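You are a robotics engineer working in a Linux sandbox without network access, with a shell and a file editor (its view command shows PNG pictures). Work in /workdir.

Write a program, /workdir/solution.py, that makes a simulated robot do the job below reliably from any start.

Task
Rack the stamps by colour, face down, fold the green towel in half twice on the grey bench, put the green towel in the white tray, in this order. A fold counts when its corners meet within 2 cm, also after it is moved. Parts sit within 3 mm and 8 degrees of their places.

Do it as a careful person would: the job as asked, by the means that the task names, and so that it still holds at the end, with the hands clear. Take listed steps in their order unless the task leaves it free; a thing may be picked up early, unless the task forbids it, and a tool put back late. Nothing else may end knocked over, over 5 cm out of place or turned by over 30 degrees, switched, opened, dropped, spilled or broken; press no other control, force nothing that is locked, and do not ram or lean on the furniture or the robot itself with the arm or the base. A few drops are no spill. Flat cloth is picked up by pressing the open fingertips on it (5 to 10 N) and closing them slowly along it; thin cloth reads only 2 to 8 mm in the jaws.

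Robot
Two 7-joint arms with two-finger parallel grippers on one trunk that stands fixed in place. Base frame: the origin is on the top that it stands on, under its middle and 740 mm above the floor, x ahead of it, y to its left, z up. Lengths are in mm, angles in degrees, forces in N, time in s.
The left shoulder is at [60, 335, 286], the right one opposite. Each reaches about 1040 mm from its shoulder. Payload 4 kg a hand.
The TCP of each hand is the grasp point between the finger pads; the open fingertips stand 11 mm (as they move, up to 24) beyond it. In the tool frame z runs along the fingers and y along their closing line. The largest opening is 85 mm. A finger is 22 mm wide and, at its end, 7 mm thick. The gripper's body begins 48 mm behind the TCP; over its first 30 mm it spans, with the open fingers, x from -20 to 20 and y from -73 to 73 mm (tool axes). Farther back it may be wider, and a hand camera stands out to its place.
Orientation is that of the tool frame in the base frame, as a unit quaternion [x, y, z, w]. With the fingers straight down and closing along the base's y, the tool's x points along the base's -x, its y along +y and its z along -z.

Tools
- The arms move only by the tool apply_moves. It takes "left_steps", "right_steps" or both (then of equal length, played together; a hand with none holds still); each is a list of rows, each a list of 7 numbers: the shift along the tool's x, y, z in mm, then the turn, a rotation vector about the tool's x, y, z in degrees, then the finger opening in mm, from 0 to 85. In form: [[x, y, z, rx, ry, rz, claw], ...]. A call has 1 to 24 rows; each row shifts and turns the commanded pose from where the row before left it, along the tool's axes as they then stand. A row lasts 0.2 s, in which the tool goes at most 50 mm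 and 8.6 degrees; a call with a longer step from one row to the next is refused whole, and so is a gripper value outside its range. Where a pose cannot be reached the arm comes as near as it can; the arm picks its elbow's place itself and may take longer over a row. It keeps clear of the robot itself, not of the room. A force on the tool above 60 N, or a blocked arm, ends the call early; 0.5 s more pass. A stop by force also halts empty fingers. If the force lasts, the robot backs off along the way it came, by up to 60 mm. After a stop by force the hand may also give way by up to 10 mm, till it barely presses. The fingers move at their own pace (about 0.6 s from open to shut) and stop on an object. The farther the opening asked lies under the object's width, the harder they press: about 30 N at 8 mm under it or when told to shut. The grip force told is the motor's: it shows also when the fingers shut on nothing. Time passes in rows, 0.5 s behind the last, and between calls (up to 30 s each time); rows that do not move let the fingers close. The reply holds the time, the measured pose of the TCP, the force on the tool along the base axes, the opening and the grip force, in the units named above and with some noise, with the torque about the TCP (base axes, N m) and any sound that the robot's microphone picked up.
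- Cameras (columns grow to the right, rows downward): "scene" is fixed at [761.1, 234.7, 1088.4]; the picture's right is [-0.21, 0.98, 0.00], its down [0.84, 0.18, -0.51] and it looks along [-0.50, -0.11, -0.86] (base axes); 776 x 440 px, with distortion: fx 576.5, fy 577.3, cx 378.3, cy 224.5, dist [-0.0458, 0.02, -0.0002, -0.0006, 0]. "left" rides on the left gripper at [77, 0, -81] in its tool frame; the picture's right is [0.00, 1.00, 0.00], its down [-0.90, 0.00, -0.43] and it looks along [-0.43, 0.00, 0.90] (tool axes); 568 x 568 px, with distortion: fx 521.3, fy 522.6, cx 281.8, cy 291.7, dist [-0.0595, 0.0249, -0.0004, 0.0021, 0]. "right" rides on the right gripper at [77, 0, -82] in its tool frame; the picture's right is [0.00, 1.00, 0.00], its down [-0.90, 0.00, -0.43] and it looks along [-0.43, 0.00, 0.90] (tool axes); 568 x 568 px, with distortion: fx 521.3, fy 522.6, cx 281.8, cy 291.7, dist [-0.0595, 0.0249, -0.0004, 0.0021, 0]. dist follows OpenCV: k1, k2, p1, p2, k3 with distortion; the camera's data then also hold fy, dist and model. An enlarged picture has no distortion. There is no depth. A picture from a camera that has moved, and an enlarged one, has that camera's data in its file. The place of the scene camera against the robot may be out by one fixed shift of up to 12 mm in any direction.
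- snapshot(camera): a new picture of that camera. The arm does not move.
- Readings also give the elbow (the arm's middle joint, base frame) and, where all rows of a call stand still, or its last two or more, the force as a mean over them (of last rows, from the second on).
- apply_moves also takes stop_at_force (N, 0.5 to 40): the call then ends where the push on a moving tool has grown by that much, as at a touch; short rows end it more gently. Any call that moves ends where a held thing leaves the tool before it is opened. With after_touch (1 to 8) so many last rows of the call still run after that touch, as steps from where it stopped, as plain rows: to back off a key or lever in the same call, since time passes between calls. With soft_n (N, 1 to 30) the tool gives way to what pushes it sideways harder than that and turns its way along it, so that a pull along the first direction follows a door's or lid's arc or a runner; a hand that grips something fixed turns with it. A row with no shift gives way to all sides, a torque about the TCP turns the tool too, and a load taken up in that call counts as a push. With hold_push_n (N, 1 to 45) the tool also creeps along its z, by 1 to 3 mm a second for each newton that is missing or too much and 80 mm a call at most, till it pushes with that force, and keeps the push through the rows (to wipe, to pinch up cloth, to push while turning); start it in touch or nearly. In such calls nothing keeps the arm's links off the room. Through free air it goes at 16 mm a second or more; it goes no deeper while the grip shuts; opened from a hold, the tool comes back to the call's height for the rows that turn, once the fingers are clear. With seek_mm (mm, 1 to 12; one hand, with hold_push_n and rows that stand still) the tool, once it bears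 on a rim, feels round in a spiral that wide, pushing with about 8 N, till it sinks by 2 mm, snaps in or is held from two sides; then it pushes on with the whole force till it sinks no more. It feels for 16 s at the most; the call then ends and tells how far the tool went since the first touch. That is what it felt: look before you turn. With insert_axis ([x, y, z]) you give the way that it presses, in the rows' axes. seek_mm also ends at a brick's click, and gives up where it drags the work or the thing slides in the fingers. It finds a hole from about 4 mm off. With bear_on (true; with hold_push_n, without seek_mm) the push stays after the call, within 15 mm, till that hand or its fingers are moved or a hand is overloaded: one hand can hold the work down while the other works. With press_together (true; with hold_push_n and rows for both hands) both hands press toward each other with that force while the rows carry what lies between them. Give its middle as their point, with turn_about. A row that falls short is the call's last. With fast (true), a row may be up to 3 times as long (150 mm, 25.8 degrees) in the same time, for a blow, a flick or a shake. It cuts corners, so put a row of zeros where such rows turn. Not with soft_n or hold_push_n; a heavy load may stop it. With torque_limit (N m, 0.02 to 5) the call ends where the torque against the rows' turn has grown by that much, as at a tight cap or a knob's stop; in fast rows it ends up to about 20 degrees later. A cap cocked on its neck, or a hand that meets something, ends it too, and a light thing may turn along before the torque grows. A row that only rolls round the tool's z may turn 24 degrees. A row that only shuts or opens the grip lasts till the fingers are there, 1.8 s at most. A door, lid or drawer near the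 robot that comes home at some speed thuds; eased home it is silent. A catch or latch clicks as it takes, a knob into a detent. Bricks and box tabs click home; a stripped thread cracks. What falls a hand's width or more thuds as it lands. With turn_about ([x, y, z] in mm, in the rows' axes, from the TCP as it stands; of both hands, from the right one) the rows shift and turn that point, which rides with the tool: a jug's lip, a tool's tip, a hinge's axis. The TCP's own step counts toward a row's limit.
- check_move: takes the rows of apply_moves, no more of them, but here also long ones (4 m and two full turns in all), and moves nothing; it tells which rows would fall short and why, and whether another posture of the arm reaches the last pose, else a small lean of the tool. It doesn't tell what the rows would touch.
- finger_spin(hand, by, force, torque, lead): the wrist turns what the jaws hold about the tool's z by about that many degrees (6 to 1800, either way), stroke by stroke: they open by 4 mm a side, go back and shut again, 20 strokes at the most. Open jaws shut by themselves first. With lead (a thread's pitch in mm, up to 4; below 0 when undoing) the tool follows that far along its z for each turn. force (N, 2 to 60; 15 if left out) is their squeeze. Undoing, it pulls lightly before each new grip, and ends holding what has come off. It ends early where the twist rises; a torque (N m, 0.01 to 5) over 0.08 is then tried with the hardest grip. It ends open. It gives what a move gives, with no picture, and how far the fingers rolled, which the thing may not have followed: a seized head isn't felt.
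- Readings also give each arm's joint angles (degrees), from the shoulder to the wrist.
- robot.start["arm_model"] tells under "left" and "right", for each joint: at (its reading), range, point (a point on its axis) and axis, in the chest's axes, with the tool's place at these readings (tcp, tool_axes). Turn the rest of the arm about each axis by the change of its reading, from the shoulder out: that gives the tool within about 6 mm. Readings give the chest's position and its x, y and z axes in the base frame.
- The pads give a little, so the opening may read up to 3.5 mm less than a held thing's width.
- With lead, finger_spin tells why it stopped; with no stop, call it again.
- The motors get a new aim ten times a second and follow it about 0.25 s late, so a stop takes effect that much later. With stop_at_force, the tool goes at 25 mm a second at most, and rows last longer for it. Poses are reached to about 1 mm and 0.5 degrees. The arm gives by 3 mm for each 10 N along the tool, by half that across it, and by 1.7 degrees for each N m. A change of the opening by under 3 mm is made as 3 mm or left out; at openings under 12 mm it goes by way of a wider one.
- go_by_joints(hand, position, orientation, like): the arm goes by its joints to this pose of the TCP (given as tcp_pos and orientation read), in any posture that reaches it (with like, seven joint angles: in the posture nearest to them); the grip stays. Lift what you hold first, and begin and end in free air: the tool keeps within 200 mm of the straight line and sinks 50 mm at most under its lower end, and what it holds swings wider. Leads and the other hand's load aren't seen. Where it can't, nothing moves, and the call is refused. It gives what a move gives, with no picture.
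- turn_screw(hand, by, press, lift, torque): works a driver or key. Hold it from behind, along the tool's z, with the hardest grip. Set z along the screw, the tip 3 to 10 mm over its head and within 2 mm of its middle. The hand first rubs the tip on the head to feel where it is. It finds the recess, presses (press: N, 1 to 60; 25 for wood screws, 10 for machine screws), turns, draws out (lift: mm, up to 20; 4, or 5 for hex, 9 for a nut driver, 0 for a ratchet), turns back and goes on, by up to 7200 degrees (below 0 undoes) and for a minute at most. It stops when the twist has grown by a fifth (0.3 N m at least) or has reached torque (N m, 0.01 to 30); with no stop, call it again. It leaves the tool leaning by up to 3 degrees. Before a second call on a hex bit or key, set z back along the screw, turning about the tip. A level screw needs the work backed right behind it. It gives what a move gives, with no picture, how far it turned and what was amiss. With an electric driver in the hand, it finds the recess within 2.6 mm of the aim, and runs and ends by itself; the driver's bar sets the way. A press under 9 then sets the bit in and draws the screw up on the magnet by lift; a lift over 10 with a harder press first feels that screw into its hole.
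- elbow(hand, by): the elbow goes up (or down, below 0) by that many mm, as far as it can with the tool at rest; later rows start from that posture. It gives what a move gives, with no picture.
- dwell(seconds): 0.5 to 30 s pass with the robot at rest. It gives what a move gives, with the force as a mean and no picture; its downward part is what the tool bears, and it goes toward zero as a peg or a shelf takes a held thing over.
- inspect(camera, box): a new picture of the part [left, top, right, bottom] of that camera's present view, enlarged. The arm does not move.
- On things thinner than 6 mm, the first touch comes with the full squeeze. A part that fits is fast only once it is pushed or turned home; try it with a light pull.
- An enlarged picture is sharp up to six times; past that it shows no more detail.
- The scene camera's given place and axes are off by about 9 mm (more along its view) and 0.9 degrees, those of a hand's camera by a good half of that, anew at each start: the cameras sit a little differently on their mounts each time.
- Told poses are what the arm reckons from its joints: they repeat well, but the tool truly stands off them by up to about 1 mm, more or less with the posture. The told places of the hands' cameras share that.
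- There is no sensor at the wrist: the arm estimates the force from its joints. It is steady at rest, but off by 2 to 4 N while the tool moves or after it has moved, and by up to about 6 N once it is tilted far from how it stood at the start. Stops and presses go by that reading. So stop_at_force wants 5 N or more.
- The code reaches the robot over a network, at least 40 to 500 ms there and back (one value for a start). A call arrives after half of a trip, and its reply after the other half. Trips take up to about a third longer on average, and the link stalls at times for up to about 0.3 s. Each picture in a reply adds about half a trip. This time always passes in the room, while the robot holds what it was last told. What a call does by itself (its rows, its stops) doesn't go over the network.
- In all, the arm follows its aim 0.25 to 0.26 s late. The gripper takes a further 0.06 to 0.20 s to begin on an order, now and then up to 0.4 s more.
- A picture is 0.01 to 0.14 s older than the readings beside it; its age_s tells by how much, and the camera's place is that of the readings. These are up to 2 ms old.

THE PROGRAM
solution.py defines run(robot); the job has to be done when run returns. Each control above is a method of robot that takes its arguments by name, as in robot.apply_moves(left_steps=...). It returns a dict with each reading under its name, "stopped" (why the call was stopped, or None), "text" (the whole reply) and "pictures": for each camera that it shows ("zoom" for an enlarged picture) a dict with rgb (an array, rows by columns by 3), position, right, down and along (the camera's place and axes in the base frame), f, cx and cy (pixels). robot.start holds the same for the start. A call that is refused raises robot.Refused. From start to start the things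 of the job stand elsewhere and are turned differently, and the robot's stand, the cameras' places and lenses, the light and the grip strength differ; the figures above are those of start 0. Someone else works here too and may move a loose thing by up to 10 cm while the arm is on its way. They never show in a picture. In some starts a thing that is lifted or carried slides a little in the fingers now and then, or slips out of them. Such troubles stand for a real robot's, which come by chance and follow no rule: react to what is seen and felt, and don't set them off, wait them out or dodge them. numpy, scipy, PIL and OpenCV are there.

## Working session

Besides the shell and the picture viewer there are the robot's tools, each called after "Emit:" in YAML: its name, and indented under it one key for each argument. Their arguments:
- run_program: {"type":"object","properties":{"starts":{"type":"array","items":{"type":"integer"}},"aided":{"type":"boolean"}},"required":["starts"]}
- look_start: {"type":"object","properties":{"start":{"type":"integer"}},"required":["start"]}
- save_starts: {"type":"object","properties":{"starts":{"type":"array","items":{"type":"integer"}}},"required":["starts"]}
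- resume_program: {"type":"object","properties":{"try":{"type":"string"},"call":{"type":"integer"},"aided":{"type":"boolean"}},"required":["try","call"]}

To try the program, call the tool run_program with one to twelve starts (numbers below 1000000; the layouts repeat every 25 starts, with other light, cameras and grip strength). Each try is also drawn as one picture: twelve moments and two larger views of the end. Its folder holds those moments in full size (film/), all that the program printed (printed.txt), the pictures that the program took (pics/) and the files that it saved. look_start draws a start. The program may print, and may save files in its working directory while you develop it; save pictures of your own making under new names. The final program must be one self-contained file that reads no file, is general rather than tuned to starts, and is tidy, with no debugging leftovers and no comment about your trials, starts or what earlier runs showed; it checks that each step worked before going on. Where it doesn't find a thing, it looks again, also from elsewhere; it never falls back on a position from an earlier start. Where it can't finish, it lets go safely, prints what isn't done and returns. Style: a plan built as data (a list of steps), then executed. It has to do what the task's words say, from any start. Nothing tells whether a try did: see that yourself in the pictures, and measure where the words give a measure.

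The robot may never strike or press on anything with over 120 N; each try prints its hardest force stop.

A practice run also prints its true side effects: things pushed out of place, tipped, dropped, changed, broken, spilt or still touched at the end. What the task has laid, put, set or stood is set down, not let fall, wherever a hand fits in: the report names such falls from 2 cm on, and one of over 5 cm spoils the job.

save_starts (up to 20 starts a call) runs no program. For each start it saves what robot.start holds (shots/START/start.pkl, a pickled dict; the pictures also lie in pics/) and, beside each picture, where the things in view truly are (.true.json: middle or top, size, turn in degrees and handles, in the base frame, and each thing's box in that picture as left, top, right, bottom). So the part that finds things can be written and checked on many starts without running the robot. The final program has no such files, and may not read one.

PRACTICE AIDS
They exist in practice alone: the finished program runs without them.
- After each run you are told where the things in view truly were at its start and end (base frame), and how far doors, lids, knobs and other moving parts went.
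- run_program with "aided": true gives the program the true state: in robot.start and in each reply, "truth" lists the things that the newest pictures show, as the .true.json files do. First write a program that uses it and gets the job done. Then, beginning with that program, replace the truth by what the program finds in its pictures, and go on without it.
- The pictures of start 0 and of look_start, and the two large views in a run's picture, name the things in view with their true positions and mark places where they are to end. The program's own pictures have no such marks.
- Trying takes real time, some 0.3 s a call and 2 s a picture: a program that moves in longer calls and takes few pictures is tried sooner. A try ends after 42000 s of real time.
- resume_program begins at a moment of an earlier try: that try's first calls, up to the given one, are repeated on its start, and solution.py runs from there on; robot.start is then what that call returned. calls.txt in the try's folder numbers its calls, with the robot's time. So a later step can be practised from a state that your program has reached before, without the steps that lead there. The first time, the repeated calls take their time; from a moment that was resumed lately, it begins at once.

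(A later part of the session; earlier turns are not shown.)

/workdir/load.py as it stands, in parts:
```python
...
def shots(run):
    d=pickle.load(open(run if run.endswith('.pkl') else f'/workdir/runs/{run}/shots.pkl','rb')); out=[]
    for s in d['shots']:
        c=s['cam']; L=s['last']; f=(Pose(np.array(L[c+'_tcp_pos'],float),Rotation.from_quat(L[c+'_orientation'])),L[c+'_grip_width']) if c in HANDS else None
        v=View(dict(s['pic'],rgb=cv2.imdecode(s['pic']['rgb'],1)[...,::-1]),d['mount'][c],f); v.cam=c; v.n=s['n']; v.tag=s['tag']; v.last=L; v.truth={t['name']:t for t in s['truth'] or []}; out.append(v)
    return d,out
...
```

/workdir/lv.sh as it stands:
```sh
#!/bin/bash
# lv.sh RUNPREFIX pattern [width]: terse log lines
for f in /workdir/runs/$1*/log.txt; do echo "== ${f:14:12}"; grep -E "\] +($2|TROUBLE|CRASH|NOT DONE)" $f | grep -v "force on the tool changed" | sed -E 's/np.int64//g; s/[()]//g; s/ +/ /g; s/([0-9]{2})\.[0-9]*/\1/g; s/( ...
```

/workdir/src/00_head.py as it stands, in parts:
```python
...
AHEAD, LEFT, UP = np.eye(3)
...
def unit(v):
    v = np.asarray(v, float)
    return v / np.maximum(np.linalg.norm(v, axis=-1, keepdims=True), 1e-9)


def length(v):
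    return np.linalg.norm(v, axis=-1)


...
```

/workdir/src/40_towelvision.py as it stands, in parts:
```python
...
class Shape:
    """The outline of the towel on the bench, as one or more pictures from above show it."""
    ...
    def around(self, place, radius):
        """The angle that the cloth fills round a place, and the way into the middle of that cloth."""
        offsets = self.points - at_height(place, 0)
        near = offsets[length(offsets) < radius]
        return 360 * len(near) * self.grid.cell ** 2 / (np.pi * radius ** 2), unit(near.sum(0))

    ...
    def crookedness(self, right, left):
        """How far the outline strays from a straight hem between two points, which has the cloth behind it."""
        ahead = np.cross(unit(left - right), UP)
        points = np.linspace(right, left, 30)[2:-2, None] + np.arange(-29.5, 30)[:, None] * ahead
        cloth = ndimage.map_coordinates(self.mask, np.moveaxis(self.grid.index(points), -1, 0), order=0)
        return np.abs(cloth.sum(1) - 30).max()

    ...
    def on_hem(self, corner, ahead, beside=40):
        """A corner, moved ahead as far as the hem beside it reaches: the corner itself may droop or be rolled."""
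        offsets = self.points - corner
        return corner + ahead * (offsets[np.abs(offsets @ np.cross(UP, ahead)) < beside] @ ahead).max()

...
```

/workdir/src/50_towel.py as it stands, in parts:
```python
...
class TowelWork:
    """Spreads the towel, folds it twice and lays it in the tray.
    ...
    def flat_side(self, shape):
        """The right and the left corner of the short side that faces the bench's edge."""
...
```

View /workdir/view/a.png

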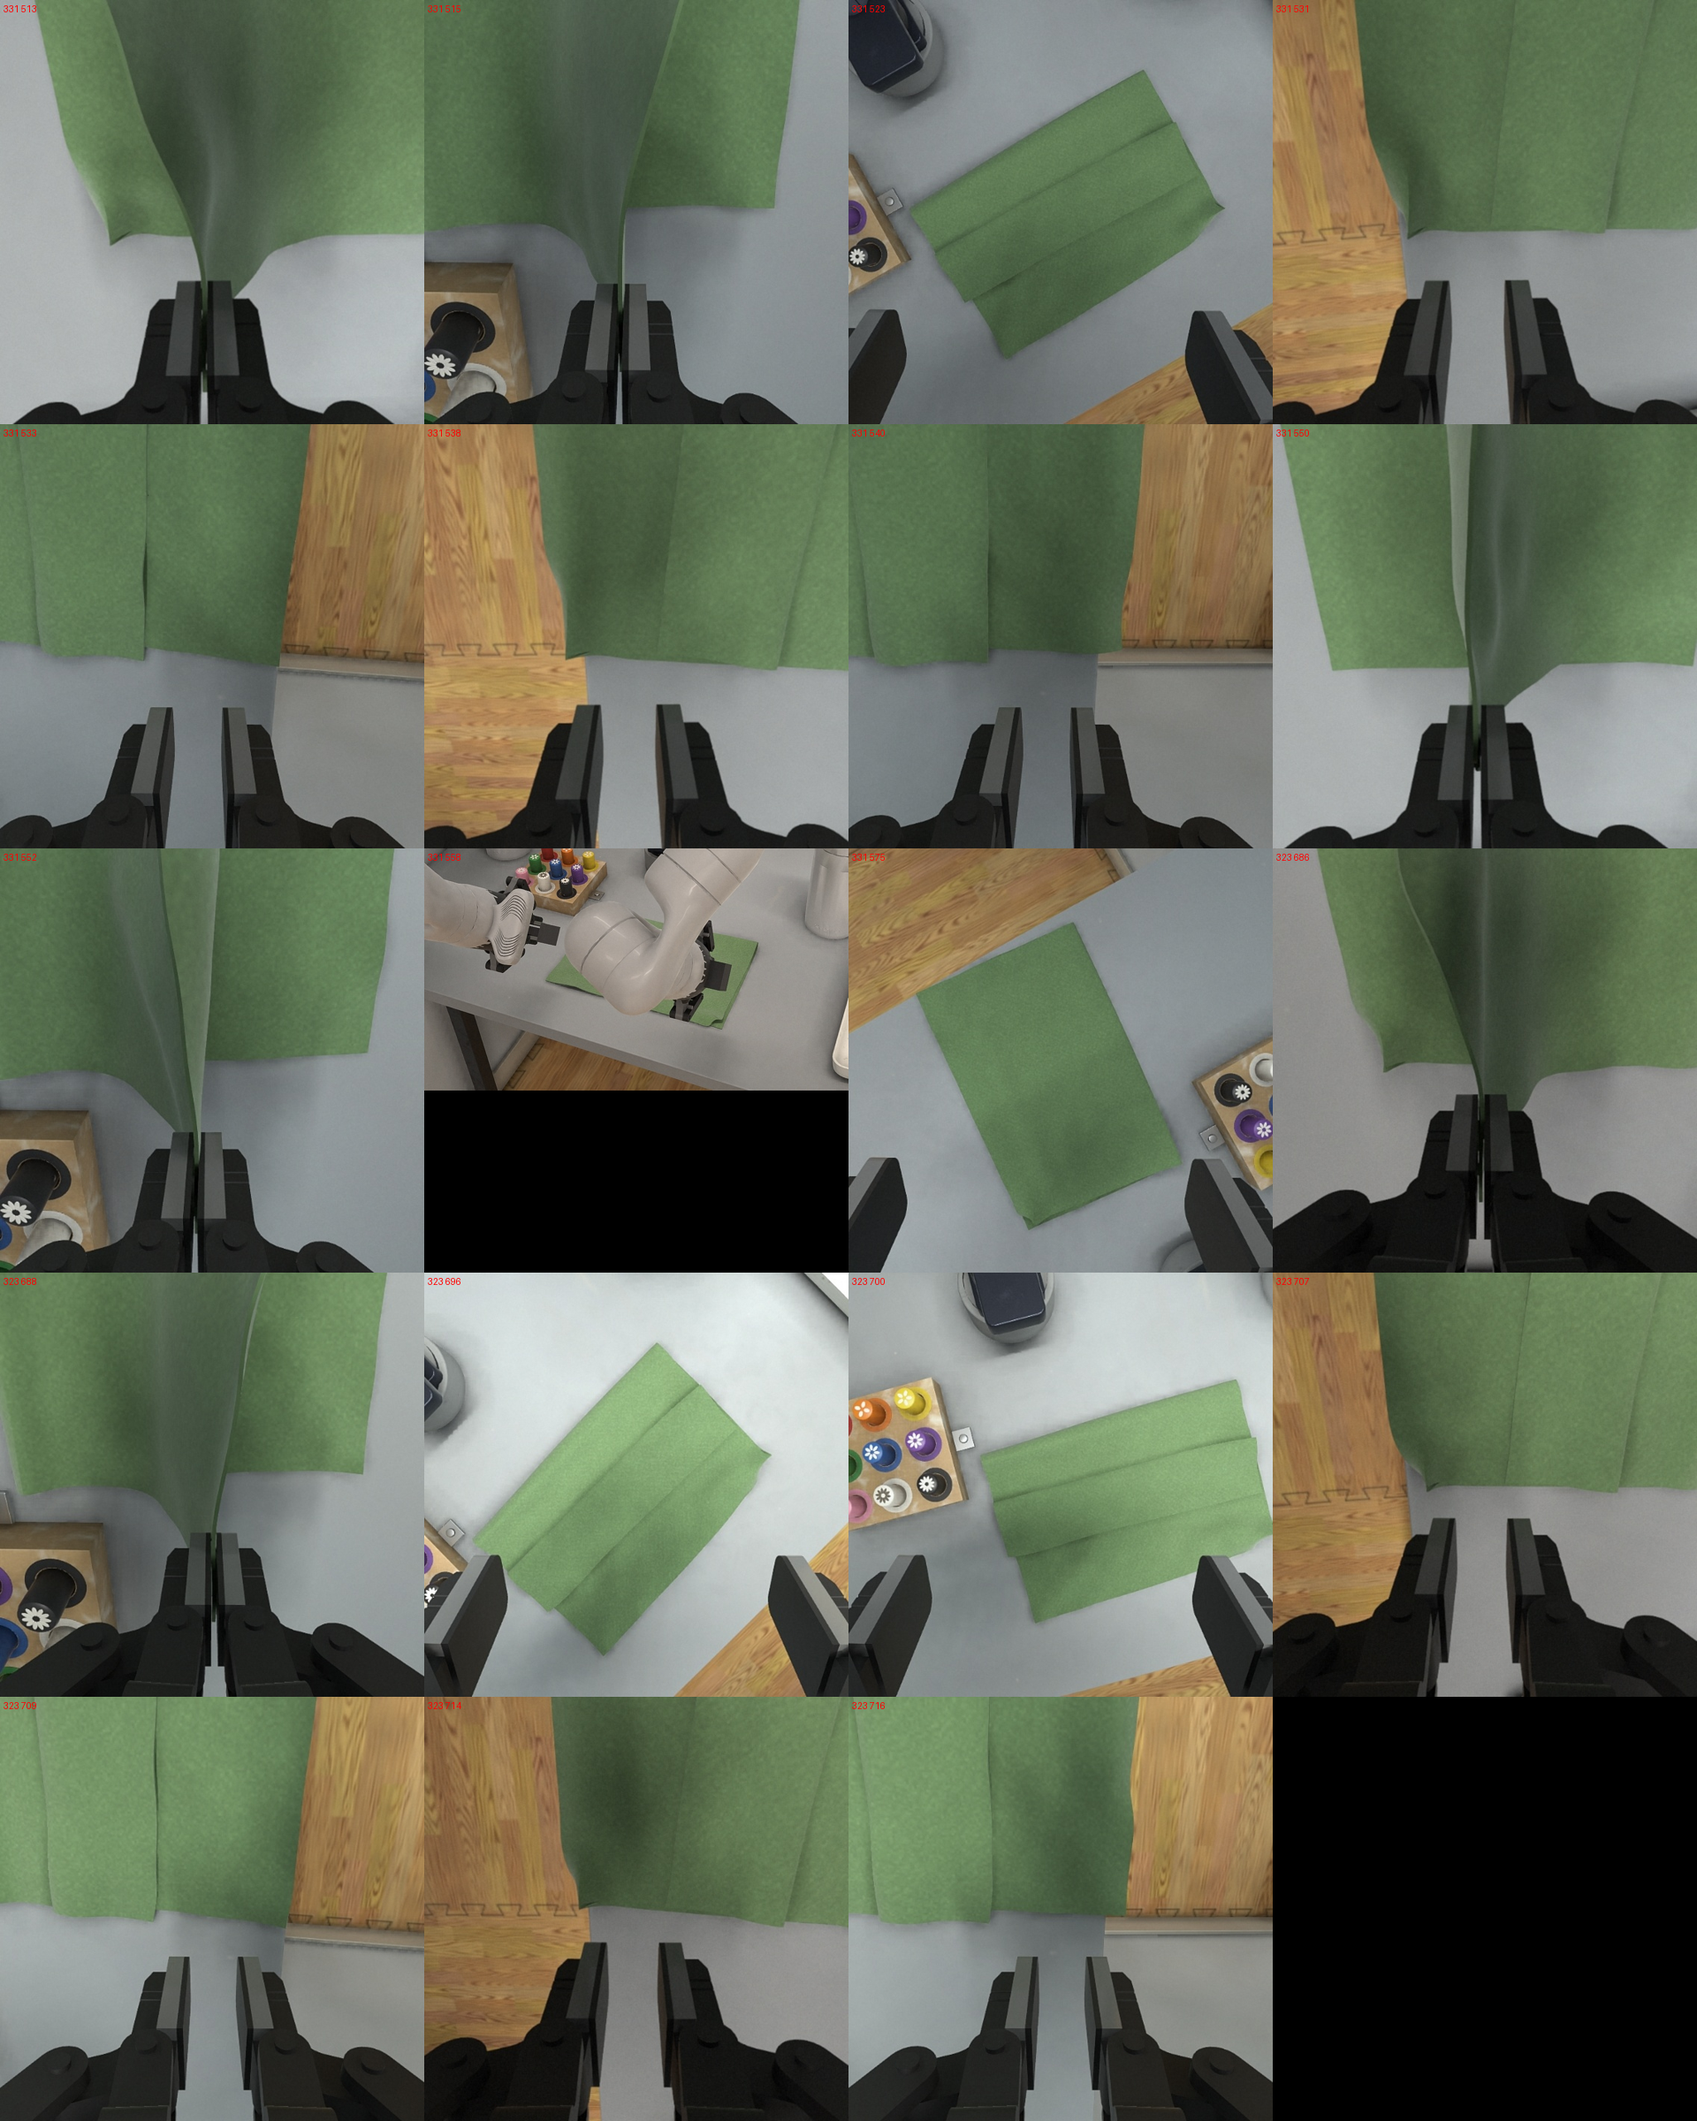

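```bash
cd /workdir && cat > t_line.py <<'EOF'
exec(open('/workdir/load.py').read())
import os
log=lambda *a:None
for r in sorted(sum([glob.glob(f'/workdir/runs/{x}*') for x in sys.argv[1:]],[])):
    r=os.path.basename(r); d,vs=shots(r); marks=d['marks']
    for k,m in enumerate(marks[:-1]):
        if m[1]!=9 or marks[k+1][1]!=10: continue
        V=[v for v in vs if m[0]<v.n<=marks[k+1][0] and v.cam=='right'][::-1]
        views=[V[0]]+[v for v,w in zip(V[1:3],V) if w.n-v.n<=4]
        sh=Shape(views[::-1],d['grey']['right']); tw=TowelWork(None)
        try: right,left=tw.flat_side(sh)
        except Trouble: continue
        ahead=np.cross(unit(left-right),UP); T=np.array(V[0].truth['green towel']['own_corners']); st=pickle.loads(marks[k+1][2])['TowelWork']
        o=[]
        for c,s in ((left,1),(right,-1)):
            t=T[length(T-c).argmin()]; h=sh.on_hem(c,ahead,70)
            o.append(f"line {length(h-c):4.1f} sh {sh.around(c,45)[0]:4.0f} true back {(h-t)@ahead:4.0f} in {s*(c-t)@unit(left-right):4.0f} z {t[2]:3.0f}")
        print(r[-3:],m[0],'S' if st['smooth'] else '-',' | '.join(o),f"crook {sh.crookedness(right,left):.0f} w {length(left-right):.0f}")
EOF
python3 t_line.py 064 067 069 2>&1 | tail -80; ./lv.sh 069 'face' 150 | awk '/^==/{printf "\n%s ", $2; next} / face /{print $0}' | sed -E 's/\[\[[-0-9., ]*\],([0-9.]+),\[[-0-9., ]*\],([0-9.]+)\]/\1 \2/' | tr '\n' ' ' | sed 's/069_/\n/g; s/[0-9]* face//g'
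```

```text
Traceback (most recent call last):
  File "/workdir/t_line.py", line 11, in <module>
    try: right,left=tw.flat_side(sh)
                    ~~~~~~~~~~~~^^^^
  File "/workdir/src/50_towel.py", line 424, in flat_side
    log("hem", pair and [misfit(pair), pair[0].place, pair[1].place, shape.crookedness(pair[0].place, pair[1].place), [shape.around(t.place, 50)[0] for t in pair]], towel())
                                                                                                                                                                     ~~~~~^^
  File "<string>", line 37, in towel
  File "<string>", line 30, in thing
AttributeError: 'NoneType' object has no attribute 'truth'
 
start324  2.0 1.6  2.4 2.4  4.4 5.2  
start325  1.9 1.9  3.7 2.8  5.9 4.3  
start326  1.6 2.0  2.4 2.4  4.0 4.4  
start327  2.0 1.6  3.2 2.4  6.0 4.4  
start328  1.6 1.6  2.6 2.6  4.8 4.8  
start329  2.0 1.6  2.8 2.4  4.4 4.4  
start330  1.6 1.6  3.2 2.4  5.6 4.4  
start331  2.0 1.5  2.4 1.5  2.8 2.4  4.1 4.8  
start332  1.9 1.7  2.9 2.4  4.8 4.3  
start333  1.6 1.6  2.4 2.4  5.2 4.4  
start334  1.6 1.6  2.4 2.4  5.2 4.4  
start335  1.5 2.0  2.8 2.5  5.2 4.0 
```

View /workdir/runs/069_start333/film.png

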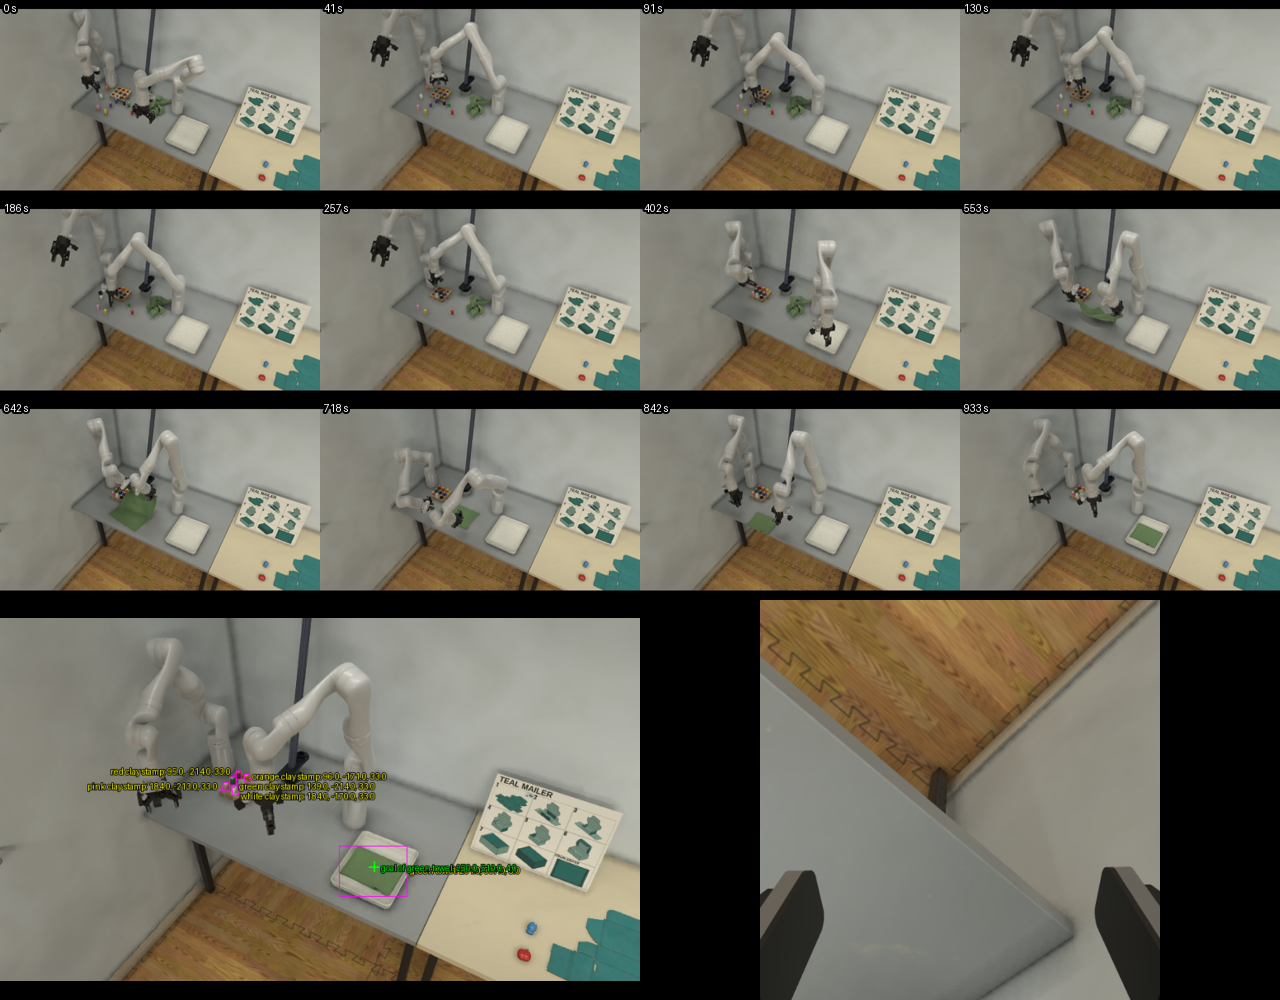

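```bash
cd /workdir && sed -i 's/^log=lambda \*a:None/log=lambda *a:None; towel=lambda:None/' t_line.py && python3 t_line.py 064 067 069 2>&1 | tail -80; python3 - <<'EOF'
exec(open('/workdir/load.py').read())
d,vs=shots('069_start333')
for name in ('blue clay stamp','black clay stamp'):
    v=[v for v in vs if name in v.truth][-1]; print(v.n,v.tag,name,v.truth[name].get('centre'),v.truth[name].get('tilt'))
EOF
```

```text
300 345 S line  4.4 sh  100 true back    3 in    2 z   1 | line  0.6 sh   96 true back    1 in   -1 z   1 crook 4 w 293
301 365 S line  2.7 sh   92 true back    3 in   -2 z   1 | line  1.5 sh   89 true back    1 in    1 z   1 crook 4 w 297
302 580 S line  5.2 sh  101 true back    5 in    2 z   1 | line  7.0 sh  103 true back    9 in    2 z  12 crook 7 w 296
303 468 S line  1.7 sh   90 true back    2 in   -0 z   1 | line  1.7 sh   94 true back    2 in   -1 z   1 crook 3 w 296
304 622 S line  2.8 sh   95 true back    4 in    1 z   9 | line  2.2 sh   93 true back    1 in    0 z   1 crook 4 w 293
305 586 - line 16.1 sh   95 true back   21 in    5 z  16 | line  9.2 sh  100 true back   11 in    2 z   7 crook 18 w 291
305 617 S line  2.1 sh   89 true back    3 in    0 z   4 | line  0.8 sh   94 true back    1 in    1 z   1 crook 3 w 295
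306 391 S line  1.0 sh   90 true back    1 in   -1 z   1 | line  1.5 sh   92 true back    2 in    0 z   1 crook 4 w 289
307 401 - line  8.3 sh   93 true back    9 in    1 z   1 | line  5.7 sh  109 true back    9 in    3 z  13 crook 9 w 295
307 433 S line  0.8 sh   93 true back   -1 in   -1 z   1 | line  0.6 sh   93 true back    1 in    2 z   6 crook 2 w 295
308 527 S line  0.8 sh   88 true back   -0 in    2 z   4 | line  1.7 sh   95 true back    2 in   -3 z   1 crook 4 w 293
309 379 S line  2.2 sh   89 true back    3 in   -2 z   1 | line  4.1 sh   99 true back    4 in    4 z  11 crook 5 w 295
310 372 S line  6.1 sh  103 true back    8 in    3 z  10 | line  5.7 sh  102 true back    7 in   -3 z   1 crook 9 w 290
310 562 - line  4.5 sh   91 true back    4 in    0 z   1 | line  9.8 sh  118 true back   16 in    4 z  24 crook 11 w 289
310 593 S line  1.3 sh   95 true back    1 in    1 z   9 | line  0.2 sh   82 true back    0 in    0 z   8 crook 2 w 292
311 511 S line  3.4 sh   96 true back    4 in    3 z  11 | line  2.8 sh   95 true back    1 in    1 z   1 crook 3 w 296
312 395 - line  8.3 sh  114 true back    9 in    6 z  12 | line  3.0 sh   93 true back    1 in   -2 z   1 crook 8 w 289
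312 432 S line  1.1 sh   88 true back    1 in    1 z   5 | line  0.5 sh   85 true back    2 in    1 z  16 crook 3 w 297
313 747 - line 14.9 sh  117 true back    8 in    9 z   1 | line 13.0 sh   97 true back   15 in   -1 z   1 crook 18 w 293
313 786 S line  2.3 sh   90 true back    3 in    0 z   2 | line  1.8 sh  102 true back    3 in   -0 z   1 crook 4 w 289
314 753 S line  1.7 sh   93 true back    0 in   -0 z   2 | line  3.9 sh   95 true back    3 in   -0 z   1 crook 6 w 291
315 688 S line  2.4 sh   93 true back    1 in    0 z   1 | line  1.4 sh   92 true back    1 in   -2 z   1 crook 4 w 295
316 391 S line  1.2 sh   93 true back    1 in   -3 z   1 | line  2.6 sh   94 true back    3 in   -1 z   1 crook 3 w 292
317 459 S line  1.7 sh   95 true back    3 in   -2 z   4 | line  2.6 sh   93 true back    0 in    1 z   2 crook 3 w 291
317 492 - line  0.7 sh  123 true back   20 in   -4 z   3 | line  0.0 sh   93 true back   -3 in    1 z   1 crook 3 w 268
317 534 S line  2.6 sh   96 true back    2 in   -1 z   3 | line  1.1 sh   92 true back   -3 in    0 z   1 crook 3 w 293
317 670 S line  3.7 sh   90 true back    6 in   -0 z   6 | line  2.1 sh   97 true back   -0 in    0 z   1 crook 4 w 291
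317 704 - line 18.0 sh  119 true back   18 in   16 z   1 | line  5.3 sh   90 true back    3 in    0 z   1 crook 17 w 294
317 836 S line 10.6 sh   95 true back   12 in   -3 z   1 | line  6.4 sh   89 true back    4 in    0 z   1 crook 13 w 293
317 871 - line  5.4 sh   86 true back    6 in   -0 z   7 | line 17.6 sh  120 true back   17 in   17 z   7 crook 17 w 296
317 911 S line  1.6 sh   99 true back    1 in   -3 z   1 | line  0.2 sh   92 true back   -3 in   -0 z   1 crook 2 w 291
317 1103 - line  3.9 sh   90 true back    5 in   -2 z   1 | line 15.2 sh  121 true back   16 in   18 z   7 crook 15 w 294
317 1139 S line  1.5 sh   96 true back    2 in   -0 z   9 | line  2.9 sh   93 true back    0 in    3 z   9 crook 3 w 292
317 1171 S line  3.2 sh   89 true back    4 in   -2 z   1 | line 15.1 sh  119 true back   15 in   17 z   6 crook 15 w 294
317 1292 - line  6.1 sh   91 true back    8 in   -2 z   1 | line 15.5 sh  121 true back   16 in   18 z   6 crook 16 w 295
317 1324 S line  1.1 sh   96 true back    2 in   -1 z   8 | line  1.7 sh   90 true back   -0 in    3 z  10 crook 1 w 288
317 1360 - line  4.3 sh   90 true back    6 in   -2 z   1 | line 14.6 sh  119 true back   15 in   17 z   6 crook 15 w 294
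317 1397 S line  1.8 sh  100 true back    2 in   -1 z   5 | line  0.9 sh   92 true back   -2 in    2 z   7 crook 2 w 292
318 459 S line  1.3 sh   93 true back    3 in   -1 z   1 | line  1.1 sh   90 true back    0 in   -1 z   1 crook 2 w 296
319 549 S line  0.9 sh   95 true back    3 in   -2 z   1 | line  1.8 sh   99 true back    6 in   -0 z  12 crook 2 w 288
320 437 S line  0.1 sh   93 true back    0 in   -1 z   1 | line  1.5 sh   90 true back    2 in    2 z   6 crook 2 w 294
321 414 S line  2.3 sh   98 true back    3 in   -0 z   1 | line  1.4 sh   87 true back    4 in    0 z   8 crook 4 w 294
321 789 S line  1.5 sh   90 true back    2 in   -0 z   1 | line  3.0 sh   93 true back    4 in    0 z   6 crook 4 w 297
322 348 S line  1.7 sh   93 true back    1 in   -1 z   1 | line  0.7 sh   97 true back    0 in   -0 z   1 crook 4 w 290
323 462 S line  1.2 sh   89 true back    4 in    1 z   2 | line  4.1 sh   98 true back    6 in   -0 z   2 crook 5 w 296
323 494 S line 13.1 sh  101 true back   25 in    5 z   4 | line  3.9 sh   94 true back    6 in    1 z  10 crook 14 w 292
323 653 S line  1.4 sh   95 true back    3 in    1 z   1 | line  3.0 sh   98 true back    5 in   -0 z   3 crook 3 w 292
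323 692 S line  8.4 sh   96 true back   23 in    5 z   6 | line  3.3 sh   92 true back    6 in    2 z   9 crook 9 w 294
324 414 S line  4.3 sh  101 true back    6 in    2 z   1 | line  3.3 sh   93 true back    2 in   -2 z   1 crook 5 w 292
325 384 S line  3.4 sh   93 true back    3 in    0 z   1 | line  2.8 sh   96 true back    3 in   -1 z   1 crook 4 w 296
326 430 S line  2.9 sh  101 true back    5 in    1 z   8 | line  1.9 sh   91 true back    1 in    2 z   2 crook 4 w 295
327 454 S line  1.6 sh   92 true back    1 in   -3 z   1 | line  2.1 sh   95 true back    1 in    0 z   1 crook 4 w 293
328 362 S line  2.0 sh   93 true back    2 in    1 z   1 | line  0.4 sh   92 true back    1 in   -2 z   1 crook 2 w 296
329 406 S line  3.6 sh  101 true back    2 in   -0 z   1 | line  0.6 sh   85 true back    2 in    1 z   7 crook 4 w 295
330 362 S line  1.6 sh   91 true back    2 in    0 z   2 | line  2.0 sh   99 true back    2 in   -1 z   1 crook 3 w 294
331 485 S line  1.8 sh   93 true back    1 in   -1 z   1 | line  3.6 sh   93 true back    4 in    0 z   1 crook 3 w 291
331 519 S line 11.6 sh   98 true back   23 in    6 z   5 | line  3.9 sh   90 true back    5 in    0 z   3 crook 12 w 294
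332 436 S line  1.4 sh   99 true back    2 in   -0 z   1 | line  2.4 sh   93 true back    2 in   -1 z   1 crook 3 w 291
333 392 S line  3.0 sh   99 true back    2 in    0 z   3 | line  1.1 sh   95 true back   -0 in   -2 z   1 crook 4 w 290
334 349 S line  4.3 sh   90 true back    6 in    0 z   1 | line  4.3 sh   98 true back    7 in    1 z   4 crook 7 w 297
335 727 S line  2.1 sh   94 true back    2 in   -2 z   1 | line  0.4 sh   92 true back    1 in    0 z   2 crook 3 w 294
533 18 blue clay stamp [139.0, -170.0, 33.0] 0
533 18 black clay stamp [183.0, -126.0, 33.0] 0
```

```bash
cd /workdir && cat src/30_stamps.py
```

```text
# ---------------------------------------------------------------- racking the stamps

STAMP_OPENING, STAMP_RELEASE = 36.0, 29.0
GRIP_DEPTH = 20.0
CARRY_HEIGHT = 80.0
NUDGES = [0 * UP] + [reach * towards(turn + third) for reach, turn in ((0.8, 0), (1.2, 60)) for third in (0, 120, 240)]
PAD_MIDDLE, CLOSING_LINE = np.array([0.0, 0.0, 17.0]), np.array([0.0, 1.0, 0.0])

# A stamp in the hand: its face's centre and its axis in the tool frame,
# and by how many rows the camera showed its landmarks off their places when it was taken.
Hold = namedtuple("Hold", "face axis bias")


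def landmarks(hold):
    """The centre of a held stamp's back and the front of its die's edge, in the tool frame."""
    front = np.cross(hold.axis, CLOSING_LINE)
    return hold.face + [STAMP_HEIGHT * hold.axis, DIE_HEIGHT * hold.axis + STAMP_RADIUS * front]


def slipped(hold, shift, slide, tilt):
    """The hold after the stamp has moved across and along itself, and turned between the pads."""
    turn = Rotation.from_rotvec(tilt * CLOSING_LINE, degrees=True)
    face = hold.face + shift * np.cross(hold.axis, CLOSING_LINE) - slide * hold.axis
    return hold._replace(face=PAD_MIDDLE + turn.apply(face - PAD_MIDDLE), axis=turn.apply(hold.axis))


def grip_on_top(top, yaw, pitch):
    """The pose in which the fingers reach GRIP_DEPTH down the sides of an upright stamp."""
    rotation = attitude(yaw, pitch)
    lean = np.radians(abs(pitch))
    pad = np.asarray(top, float) + UP * (11 * (np.cos(lean) + np.sin(lean)) - GRIP_DEPTH)
    return Pose(pad - rotation.apply(UP * (tip_reach(2 * STAMP_RADIUS) - 11)), rotation)


class StampWork:
    """Puts each stamp into the hole of its colour. The left arm reaches all of them clear of the wall."""

    def __init__(self, arms):
        self.arms, self.hand = arms, "left"
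        self.holes = np.zeros((0, 3))
        self.shades = np.zeros((0, 3))
        self.tints = {}
        self.petals = {}
        self.loose = {}
        self.racked = set()
        self.spots = []
        self.hold = None
        self.tops = np.zeros((0, 3))

    def name(self, stamp):
        return colour_name(self.shades[stamp]) + " stamp"

    def make_room(self):
        """Parks the right arm high up and brings the left one over the stamps."""
        self.arms.swing("right", Pose(np.array([610.0, -180.0, 615.0]), attitude(-75, 0, 50)))
        self.arms.swing("left", looking_at([300, -80, STAMP_HEIGHT], 330, 75))

    def view_from(self, pose, opening=WIDE):
        self.arms.travel(self.hand, pose, opening)
        return self.arms.look(self.hand)

    def overview(self, distance=330):
        """Pictures from above of the stretch of bench beside the wall."""
        for x, y in ((220, -100), (220, -265), (340, -290), (340, -110), (340, 70), (240, 70)):
            yield self.arms.look_down(self.hand, [x, y, STAMP_HEIGHT], distance)

    def find_rack(self):
        """Finds the holes and their colours, and from views of them the camera's mounting error."""
        self.make_room()
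        for view in itertools.chain(self.overview(), self.overview(260)):
            rings = find_rings(view)
            if len(rings) >= 3:
                break
        else:
            raise Trouble("the rack is not to be seen")
        for distance in (330, 270):
            view = self.view_from(looking_at((rings.min(0) + rings.max(0)) / 2, distance, 90, 20))
            rings = find_rings(view)
            if len(rings) < 3:
                raise Trouble("the rack is not to be seen from above")
        views = [view] + [self.view_from(looking_at(rings.mean(0), 215, yaw, pitch))
                          for yaw, pitch in ((30, 10), (90, 0), (150, 10), (220, -5))]
        for _ in range(2):
            sightings = [(number, length(rings - ring).argmin(), view.pixels(ring))
                         for number, view in enumerate(views) for ring in find_rings(view)
                         if length(rings - ring).min() < 20]
            mount, rings = calibrate(views, sightings, rings, free=True)
        if len(sightings) < 3 * len(rings) or np.abs(rings[:, 2] - RACK_HEIGHT).max() > 3:
            raise Trouble("the views of the rack do not agree")
        self.arms.mount[self.hand], self.holes = mount, rings
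        self.arms.grey[self.hand] = bench_grey(views[0])
        self.shades = np.median([[tint(np.median(view.sample(circle_points(ring, [RING_MIDDLE]))[:, 0], 0), grey)
                                  for ring in rings] for view, grey in zip(views, map(bench_grey, views))], 0)
        log("mount", mount, "holes", rings.mean(0), [self.name(i) for i in range(len(rings))])

    def top_height(self):
        return STAMP_HEIGHT + self.holes[:, 2].mean() - RACK_HEIGHT

    def survey(self):
        """Finds the stamps. Each has a flower of its own, and is paired with a hole by its colour."""
        places = {}
        for distance in (330, 270):
            for view in self.overview(distance):
                grey = bench_grey(view)
                for centre, petals, colour in find_stamp_tops(view, seen_grid(view, self.top_height(), 0.5)):
                    self.tints.setdefault(petals, []).append(tint(colour, grey))
                    places.setdefault(petals, []).append(centre)
            if len(places) >= len(self.holes):
                break
        if not places:
            raise Trouble("no stamp is to be seen")
        flowers = list(self.tints)
        unlike = length(np.array([np.median(self.tints[petals], 0) for petals in flowers])[:, None] - self.shades)
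        self.petals = {stamp: flowers[flower] for flower, stamp in zip(*optimize.linear_sum_assignment(unlike ** 2))}
        tops = {stamp: np.median(places[petals], 0) for stamp, petals in self.petals.items() if petals in places}
        self.racked = {stamp for stamp, top in tops.items() if length((self.holes[stamp] - top)[:2]) < 12}
        self.loose = {stamp: top for stamp, top in tops.items() if length((self.holes - top)[:, :2]).min() > 25}
        log("survey", {self.name(k)[:-6]: (v, len(places.get(v, ()))) for k, v in self.petals.items()}, len(self.loose), len(self.racked))

    def posts(self, without):
        others = [(*top[:2], STAMP_RADIUS, STAMP_HEIGHT) for stamp, top in self.loose.items() if stamp != without]
        racked = [(*self.holes[stamp][:2], STAMP_RADIUS, STAMP_HEIGHT + 8) for stamp in self.racked]
        return fixed_posts(self.hand) + others + racked

    def merit(self, pose, opening, posts):
        """How roomy and easy a pose and the way straight up from it are."""
        ends = (pose, raised(pose, CARRY_HEIGHT))
        gap = min(clearance(end, opening, posts) for end in ends)
        return min(gap, 10) + min(gap, 3) * 4 + min(10, *(ease(self.hand, end) for end in ends))

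    def choose_grip(self, stamp):
        """The pitch of the hand, and its yaw at the stamp and at the hole, that leave it most room."""
        posts, choices = self.posts(stamp), []
        seat = at_height(self.holes[stamp], STAMP_HEIGHT)
        for pitch in (0, 10, -10, 20, -20, 30, -30):
            def best(top, opening):
                return max((self.merit(grip_on_top(top, yaw, pitch), opening, posts) - abs(yaw - 135) / 200, yaw)
                           for yaw in range(-30, 270, 15))
            (take, take_yaw), (put, put_yaw) = best(self.loose[stamp], STAMP_OPENING), best(seat, STAMP_RELEASE)
            choices.append((take + put - abs(pitch) / 10, pitch, take_yaw, put_yaw))
        log("grip", max(choices))
        return max(choices)[1:]

    def check_grip(self):
        if abs(self.arms.opening(self.hand) - 2 * STAMP_RADIUS) > 4:
            self.hold = None
            raise Trouble("the stamp is not in the fingers")

    def sight(self, view, stamp):
        """The rows of a picture in which the held stamp's landmarks are seen."""
        position, rotation = self.arms.pose(self.hand)
        face, axis = position + rotation.apply(self.hold.face), rotation.apply(self.hold.axis)
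        back = find_shaded_flower(view, face + STAMP_HEIGHT * axis, self.petals[stamp], 9)
        edge = find_die_edge(view, face, axis, np.cross(axis, rotation.apply(CLOSING_LINE)))
        return view.pixels([back, edge])[:, 1]

    def expect(self, view, hold):
        """The rows of a picture in which a hold has its landmarks."""
        position, rotation = self.arms.pose(self.hand)
        return view.pixels(position + rotation.apply(landmarks(hold)))[:, 1] + hold.bias

    def note_slip(self, view, stamp, slide):
        """Corrects the hold by what a picture shows; slide is how far the stamp may well have slid along itself."""
        seen = self.sight(view, stamp)
        change = np.abs(seen - self.expect(view, self.hold))
        credible = (np.abs(self.hold.bias) < 15) & (change < 45)
        log("sight", seen - self.expect(view, self.hold), (thing(self.name(stamp)[:-6] + " clay") or {}).get("tilt"))

        def misfit(slip):
            return np.r_[credible * (seen - self.expect(view, slipped(self.hold, *slip))), slip / (1, slide, sway)]

        sway = 15 if credible.all() else 2
        if (credible * change).max() > 2:
            log("slipped", optimize.least_squares(misfit, np.zeros(3)).x)
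            self.hold = slipped(self.hold, *optimize.least_squares(misfit, np.zeros(3)).x)

    def grasp(self, pose, face, axis):
        """Comes down to a pose and grips the stamp that has this face and axis."""
        arms, hand = self.arms, self.hand
        arms.move({hand: raised(pose, GRIP_DEPTH + 6)}, 20, {hand: STAMP_OPENING})
        if arms.push({hand: pose}, 5, stop_at_force=8):
            raise Trouble("the fingers met something beside the stamp")
        arms.set_grip({hand: 0}, 3)
        arms.pause()
        position, rotation = arms.pose(hand)
        self.hold = Hold(rotation.inv().apply(face - position), rotation.inv().apply(axis), np.zeros(2))
        self.check_grip()

    def standing(self, place, rotation):
        """The pose, turned least from a rotation, in which the held stamp stands upright on a place."""
        axis = rotation.apply(self.hold.axis)
        upright = Rotation.from_rotvec(unit(np.cross(axis, UP)) * np.arccos(min(axis[2], 1))) * rotation
        return Pose(place - upright.apply(self.hold.face), upright)

    def insert(self, stamp, rotation):
        """Lowers the held stamp into its hole, aiming by a picture of both. If it meets the rim, it tries close by."""
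        arms, hand, hole = self.arms, self.hand, self.holes[stamp]
        aim, axis = hole, self.hold.axis

        def over_hole(height):
            return self.standing(aim + height * UP, rotation)

        for touches, nudge in enumerate(NUDGES):
            arms.move({hand: over_hole(40)}, 15)
            view = arms.look(hand)
            self.check_grip()
            self.note_slip(view, stamp, 0.3 if touches else 6)
            if self.hold.axis @ axis < np.cos(np.radians(12)):
                break
            ring, _, share = fit_circle(view, hole, RING_RADIUS)
            aim = (ring if share > 0.5 else hole) + nudge
            log("aim", (ring - hole)[:2], round(share, 2))
            arms.move({hand: over_hole(20)}, 15)
            if not arms.push({hand: over_hole(3)}, 4, stop_at_force=7):
                arms.settle(hand, over_hole(3))
                arms.follow({hand: [over_hole(height) for height in np.r_[2:-3:-1, -3:-RACK_HEIGHT:-2.5]]},
                            stop_at_force=7)
            depth = over_hole(0).position[2] - arms.pose(hand).position[2]
            log("down", arms.pose(hand).position - over_hole(0).position)
            if depth >= HOLE_DEPTH / 2:
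                return
            if depth < -1:
                self.hold = self.hold._replace(face=self.hold.face + depth * self.hold.axis)
        raise Trouble(f"the {self.name(stamp)} does not go into its hole")

    def rack(self, stamp):
        arms, hand = self.arms, self.hand
        log("==", self.name(stamp))
        pitch, yaw, put_yaw = self.choose_grip(stamp)
        view = self.view_from(grip_on_top(self.loose[stamp] + CARRY_HEIGHT * UP, yaw, pitch), STAMP_OPENING + 14)
        flowers = find_flowers(view, Grid(self.loose[stamp] - 15, self.loose[stamp] + 15, self.top_height(), 0.4))
        top = next((centre for centre, petals, _ in flowers if petals == self.petals[stamp]), None)
        if top is None:
            raise Trouble(f"the {self.name(stamp)} is no longer where it was")
        self.grasp(grip_on_top(top, yaw, pitch), top - STAMP_HEIGHT * UP, UP)
        view = arms.look(hand)
        self.hold = self.hold._replace(bias=self.sight(view, stamp) - self.expect(view, self.hold))
        log("gripped", arms.opening(hand), self.hold.face, self.hold.bias)
        self.rise()
        del self.loose[stamp]
        arms.travel(hand, self.standing(at_height(self.holes[stamp], CARRY_HEIGHT), attitude(put_yaw, pitch)), 0, 25)
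        self.insert(stamp, attitude(put_yaw, pitch))
        self.release()
        self.racked.add(stamp)

    def rise(self):
        """Takes the hand straight up, to where it carries a stamp over the others."""
        height = CARRY_HEIGHT + STAMP_HEIGHT - self.arms.pose(self.hand).position[2]
        if height > 5:
            self.arms.move({self.hand: self.arms.shifted(self.hand, height * UP)}, 20)

    def release(self):
        self.arms.set_grip({self.hand: max(STAMP_RELEASE, self.arms.grip[self.hand])})
        self.hold = None
        self.rise()

    def put_down(self):
        """Sets the held stamp on a free spot: on its face if the grip allows it, else ready for a slanted grip."""
        arms, hand = self.arms, self.hand
        rotation, taken = arms.pose(hand).rotation, np.array([*self.holes, *self.loose.values(), *self.spots])[:, :2]
        spots = [at_height(self.holes.mean(0) + (x, y, 0), 0) for x in (150, 190, 230) for y in range(40, -121, -40)]
        spot = max(spots, key=lambda spot: min(length(taken - spot[:2]).min(), 80))
        self.spots.append(spot)
        if self.hold.axis[2] < -0.6:
            poses = [self.standing(spot, turned(rotation, turn)) for turn in sorted(range(-180, 180, 20), key=abs)]
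        else:
            course = heading(rotation.apply(self.hold.axis))
            poses = [Pose(spot + STAMP_RADIUS * UP - lying.apply(self.hold.face), lying)
                     for lying in (turned(rotation, way - course) for way in (45, 30, 55))]
        pose = max(poses, key=lambda pose: self.merit(pose, STAMP_OPENING, self.posts(None)))
        arms.travel(hand, raised(pose, CARRY_HEIGHT), 0, 25)
        arms.push({hand: raised(pose, -10)}, 3, stop_at_force=7)
        log("put down", arms.pose(hand).position - pose.position, angles_of(pose.rotation))
        if arms.pose(hand).position[2] > pose.position[2] + 15:
            raise Trouble("something is in the way of the stamp")
        self.release()

    def let_go(self):
        """Sets down a stamp that is still in the hand, and raises the hand."""
        if self.hold and self.arms.opening(self.hand) > STAMP_RADIUS:
            self.rise()
            self.put_down()
        else:
            self.release()

    def find_fallen(self, stamp):
        """How plainly a stamp is seen lying on the bench, its centre, and the way from its face to its back."""
        shade = self.shades[stamp]
        near = max((find_lying_stamp(view, seen_grid(view, STAMP_RADIUS, 2.0), shade, self.holes)
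                    for view in self.overview()), key=lambda outline: outline[0])[1]
        view = self.arms.look_down(self.hand, near, 260)
        return find_lying_stamp(view, Grid(near - 50, near + 50, STAMP_RADIUS, 1.0), shade, self.holes)

    def raise_fallen(self):
        """Stands up stamps that lie on the bench. That takes a slanted grip; without room for it, they move first."""
        arms, hand = self.arms, self.hand
        for stamp in set(range(len(self.holes))) - self.racked:
            for _ in range(3):
                plainness, centre, course = self.find_fallen(stamp)
                log("lying", self.name(stamp), plainness, centre, course, thing(self.name(stamp)[:-6] + " clay"))
                if plainness < 0:
                    break
                top, axis = centre + STAMP_RADIUS * UP, towards(course)
                grips = [grip_on_top(top, course + turn, pitch)
                         for turn, pitch in ((0, 48), *itertools.product((0, 180), (0, 20, -20)))]
                pose = max(grips, key=lambda pose: self.merit(pose, STAMP_OPENING, self.posts(stamp)))
                arms.travel(hand, raised(pose, CARRY_HEIGHT), STAMP_OPENING)
                self.grasp(pose, centre - STAMP_HEIGHT / 2 * axis, axis)
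                self.let_go()
                if pose is grips[0]:
                    break

    def rack_all(self):
        self.let_go()
        self.survey()
        for stamp in sorted(self.loose, key=lambda stamp: length(self.loose[stamp] - self.holes.mean(0))):
            self.rack(stamp)

    def rack_grid(self):
        """A raster through the backs of the racked stamps."""
        level = self.holes[:, 2].mean() + STAMP_HEIGHT - HOLE_DEPTH
        return Grid(self.holes.min(0) - 35, self.holes.max(0) + 35, level, 0.5)

    def check_rack(self):
        """Makes sure that each hole has its own stamp in it, back up."""
        tops = {}
        for distance, yaw, pitch in ((270, 90, 20), (220, 120, 15), (240, 60, 15)):
            view = self.view_from(looking_at(self.holes.mean(0), distance, yaw, pitch))
            for centre, petals, _ in find_flowers(view, self.rack_grid()):
                apart = length(self.holes[:, :2] - centre[:2])
                if apart.min() < 4 and self.petals.get(apart.argmin()) == petals:
                    tops.setdefault(apart.argmin(), centre)
            if len(tops) == len(self.holes):
                break
        self.tops, self.racked = np.array(list(tops.values())), set(tops)
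        missing = [self.name(stamp) for stamp in range(len(self.holes)) if stamp not in tops]
        if missing:
            raise Trouble("not in the rack: " + ", ".join(missing))
        self.arms.posts = [(x, y, 0.75 * RACK_PITCH, z) for x, y, z in self.tops]

    def hand_over(self):
        """Brings the right hand in, and finds its camera's mounting error from the racked stamps."""
        arms, middle = self.arms, self.tops.mean(0)
        arms.rest("left")
        arms.swing("right", looking_at(middle + (90, 0, 0), 330, 0, 35, -12))
        views = []
        for station in ((300, 0, 35, -12), (175, 0, 25, -20), (175, -30, 45, -15)):
            arms.move({"right": looking_at(middle, *station)})
            views.append(arms.look("right"))
        sightings = [(number, length(self.tops - centre).argmin(), view.pixels(centre))
                     for number, view in enumerate(views) for centre, *_ in find_flowers(view, self.rack_grid())]
        if len(sightings) < 2 * len(self.tops):
            raise Trouble("the right hand's camera does not see the racked stamps")
        arms.mount["right"], _ = calibrate(views, sightings, self.tops, free=False)
        arms.grey["right"] = bench_grey(views[0])
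        arms.rest("right")
```

```bash
cd /workdir && grep -n "pink" runs/069_start335/log.txt | head -5; awk '/pink/{f=1} f' runs/069_start335/log.txt | head -70 | cut -c1-210
```

```text
2:[23 38.7s 35] mount [ 3.29 -2.32  5.62  0.37 -0.48  0.15] holes [ 140.74 -169.15   30.8 ] ['black stamp', 'blue stamp', 'green stamp', 'red stamp', 'white stamp', 'purple stamp', 'orange stamp', 'pink stamp', 'yellow stamp']
6:[44 75.9s 115] survey {'green': (6, 4), 'blue': (7, 3), 'red': (3, 4), 'yellow': (5, 3), 'white': (10, 4), 'pink': (9, 3), 'purple': (8, 2), 'orange': (4, 2), 'black': (11, 2)} 9 0
65:[249 357.8s 391] == pink stamp
99:[327 450.6s 483] TROUBLE rack the stamps by colour, face down the pink stamp does not go into its hole
103:[352 495.0s 525] survey {'green': (6, 2), 'blue': (7, 2), 'red': (3, 2), 'yellow': (5, 1), 'white': (10, 3), 'pink': (9, 3), 'purple': (8, 2), 'orange': (4, 2), 'black': (11, 2)} 1 8
[23 38.7s 35] mount [ 3.29 -2.32  5.62  0.37 -0.48  0.15] holes [ 140.74 -169.15   30.8 ] ['black stamp', 'blue stamp', 'green stamp', 'red stamp', 'white stamp', 'purple stamp', 'orange stamp', 'pink stamp', '
[23 38.7s 35] STEP 1 rack the stamps by colour, face down
[25 43.2s 38] elbow left [81.6, 32.6, 9.8]
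[41 72.6s 103] elbow left [-0.2, 21.7, -27.3]
[44 75.9s 115] survey {'green': (6, 4), 'blue': (7, 3), 'red': (3, 4), 'yellow': (5, 3), 'white': (10, 4), 'pink': (9, 3), 'purple': (8, 2), 'orange': (4, 2), 'black': (11, 2)} 9 0
[44 75.9s 115] == blue stamp
[44 75.9s 116] grip (64.0, 0, 135, 135)
[45 79.9s 118] elbow left [20.3, 17.7, -15.5]
[54 92.8s 130] gripped 22.0 [ 0.49 -0.25 53.5 ] [0.58 3.24]
[59 98.9s 137] sight [0.77 0.35] 0
[59 98.9s 137] aim [-0.11 -0.04] 0.86
[67 110.7s 150]   [stop] stopped in row 16 (left hand): the force on the tool changed by as much as was asked; the commanded pose now l
[67 110.7s 150] down [  0.15  -0.58 -21.97]
[69 113.4s 152] == orange stamp
[69 113.4s 152] grip (62.775000000000006, -10, 165, 150)
[78 127.2s 165] gripped 22.0 [ 7.51 -0.72 55.24] [3.16 6.87]
[83 135.3s 176] sight [ 0.15 -0.45] 0
[83 135.3s 176] aim [ 0.08 -0.09] 0.99
[94 150.0s 192]   [stop] stopped in row 16 (left hand): the force on the tool changed by as much as was asked; the commanded pose now l
[94 150.0s 192] down [  0.24  -0.74 -21.97]
[96 152.5s 194] == purple stamp
[96 152.5s 194] grip (63.925, 0, 135, 120)
[105 164.3s 206] gripped 22.0 [-0.54 -0.   54.1 ] [0.66 3.32]
[110 171.1s 214] sight [1.42 1.13] 0
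[110 171.1s 214] aim [-0.31  0.08] 0.9
[121 185.8s 229]   [stop] stopped in row 16 (left hand): the force on the tool changed by as much as was asked; the commanded pose now l
[121 185.8s 229] down [  0.05  -0.44 -21.98]
[123 188.4s 231] == white stamp
[123 188.4s 231] grip (63.925, 0, 135, 150)
[132 199.3s 241] gripped 22.0 [ 0.49  0.62 53.4 ] [0.51 2.22]
[137 205.2s 247] sight [1.3  1.16] 1
[137 205.2s 247] aim [-0.17  0.03] 0.92
[148 219.9s 262]   [stop] stopped in row 16 (left hand): the force on the tool changed by as much as was asked; the commanded pose now l
[148 219.9s 262] down [  0.07  -0.09 -22.28]
[150 222.8s 264] == red stamp
[150 222.8s 264] grip ((60.11283221005148), -20, 135, 255)
[159 232.8s 273] gripped 22.0 [14.8   0.06 54.44] [-1.27  2.63]
[164 241.2s 282] sight [-1.15 -1.02] 0
[164 241.2s 282] aim [0.08 0.14] 1.0
[170 251.2s 292]   [stop] stopped in row 16 (left hand): the force on the tool changed by as much as was asked; the commanded pose now l
[170 251.2s 292] down [ -0.04   0.31 -21.73]
[172 253.6s 294] == yellow stamp
[172 253.6s 294] grip ((62.546391814708485), 0, 150, 135)
[181 266.7s 304] gripped 22.0 [-0.07 -1.48 53.69] [0.52 3.44]
[186 273.4s 312] sight [-6.95 -4.3 ] 1
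[186 273.4s 312] slipped [0.07 1.96 0.37]
[186 273.4s 312] aim [-0.16 -0.22] 0.83
[194 285.3s 323]   [stop] stopped in row 16 (left hand): the force on the tool changed by as much as was asked; the commanded pose now l
[194 285.3s 323] down [ -0.19  -0.33 -22.36]
[196 287.8s 324] == black stamp
[196 287.8s 324] grip ((62.625429814387694), 0, 135, 135)
[205 299.1s 334] gripped 22.0 [-0.46  0.44 53.  ] [0.95 3.52]
[210 305.7s 341] sight [1.3 1.1] 0
[210 305.7s 341] aim [-0.35 -0.15] 0.94
[221 320.3s 355]   [stop] stopped in row 16 (left hand): the force on the tool changed by as much as was asked; the commanded pose now l
[221 320.3s 355] down [ -0.22   0.14 -21.93]
[223 322.7s 357] == green stamp
[223 322.7s 357] grip ((61.9786213289301), 0, 135, 135)
[232 333.4s 366] gripped 21.5 [-1.13 -0.23 53.9 ] [1.39 3.32]
[237 340.9s 374] sight [-0.63 -0.37] 0
[237 340.9s 374] aim [ 0.05 -0.09] 0.9
[247 354.8s 388]   [stop] stopped in row 16 (left hand): the force on the tool changed by as much as was asked; the commanded pose now l
[247 354.8s 388] down [ -0.25  -0.05 -22.03]
[249 357.8s 391] == pink stamp
[249 357.8s 391] grip (63.0, -10, 135, 135)
[258 368.5s 400] gripped 22.0 [ 7.46 -0.02 55.14] [-0.08 -8.58]
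[263 375.2s 408] sight [ 0.43 10.32] 1
[263 375.2s 408] slipped [-0.06 -1.2  -6.26]
[263 375.2s 408] aim [ 0.1  -0.14] 0.99
[269 383.6s 415]   [stop] stopped in row 8 (left hand): the force on the tool changed by as much as was asked; the commanded pose now li
```

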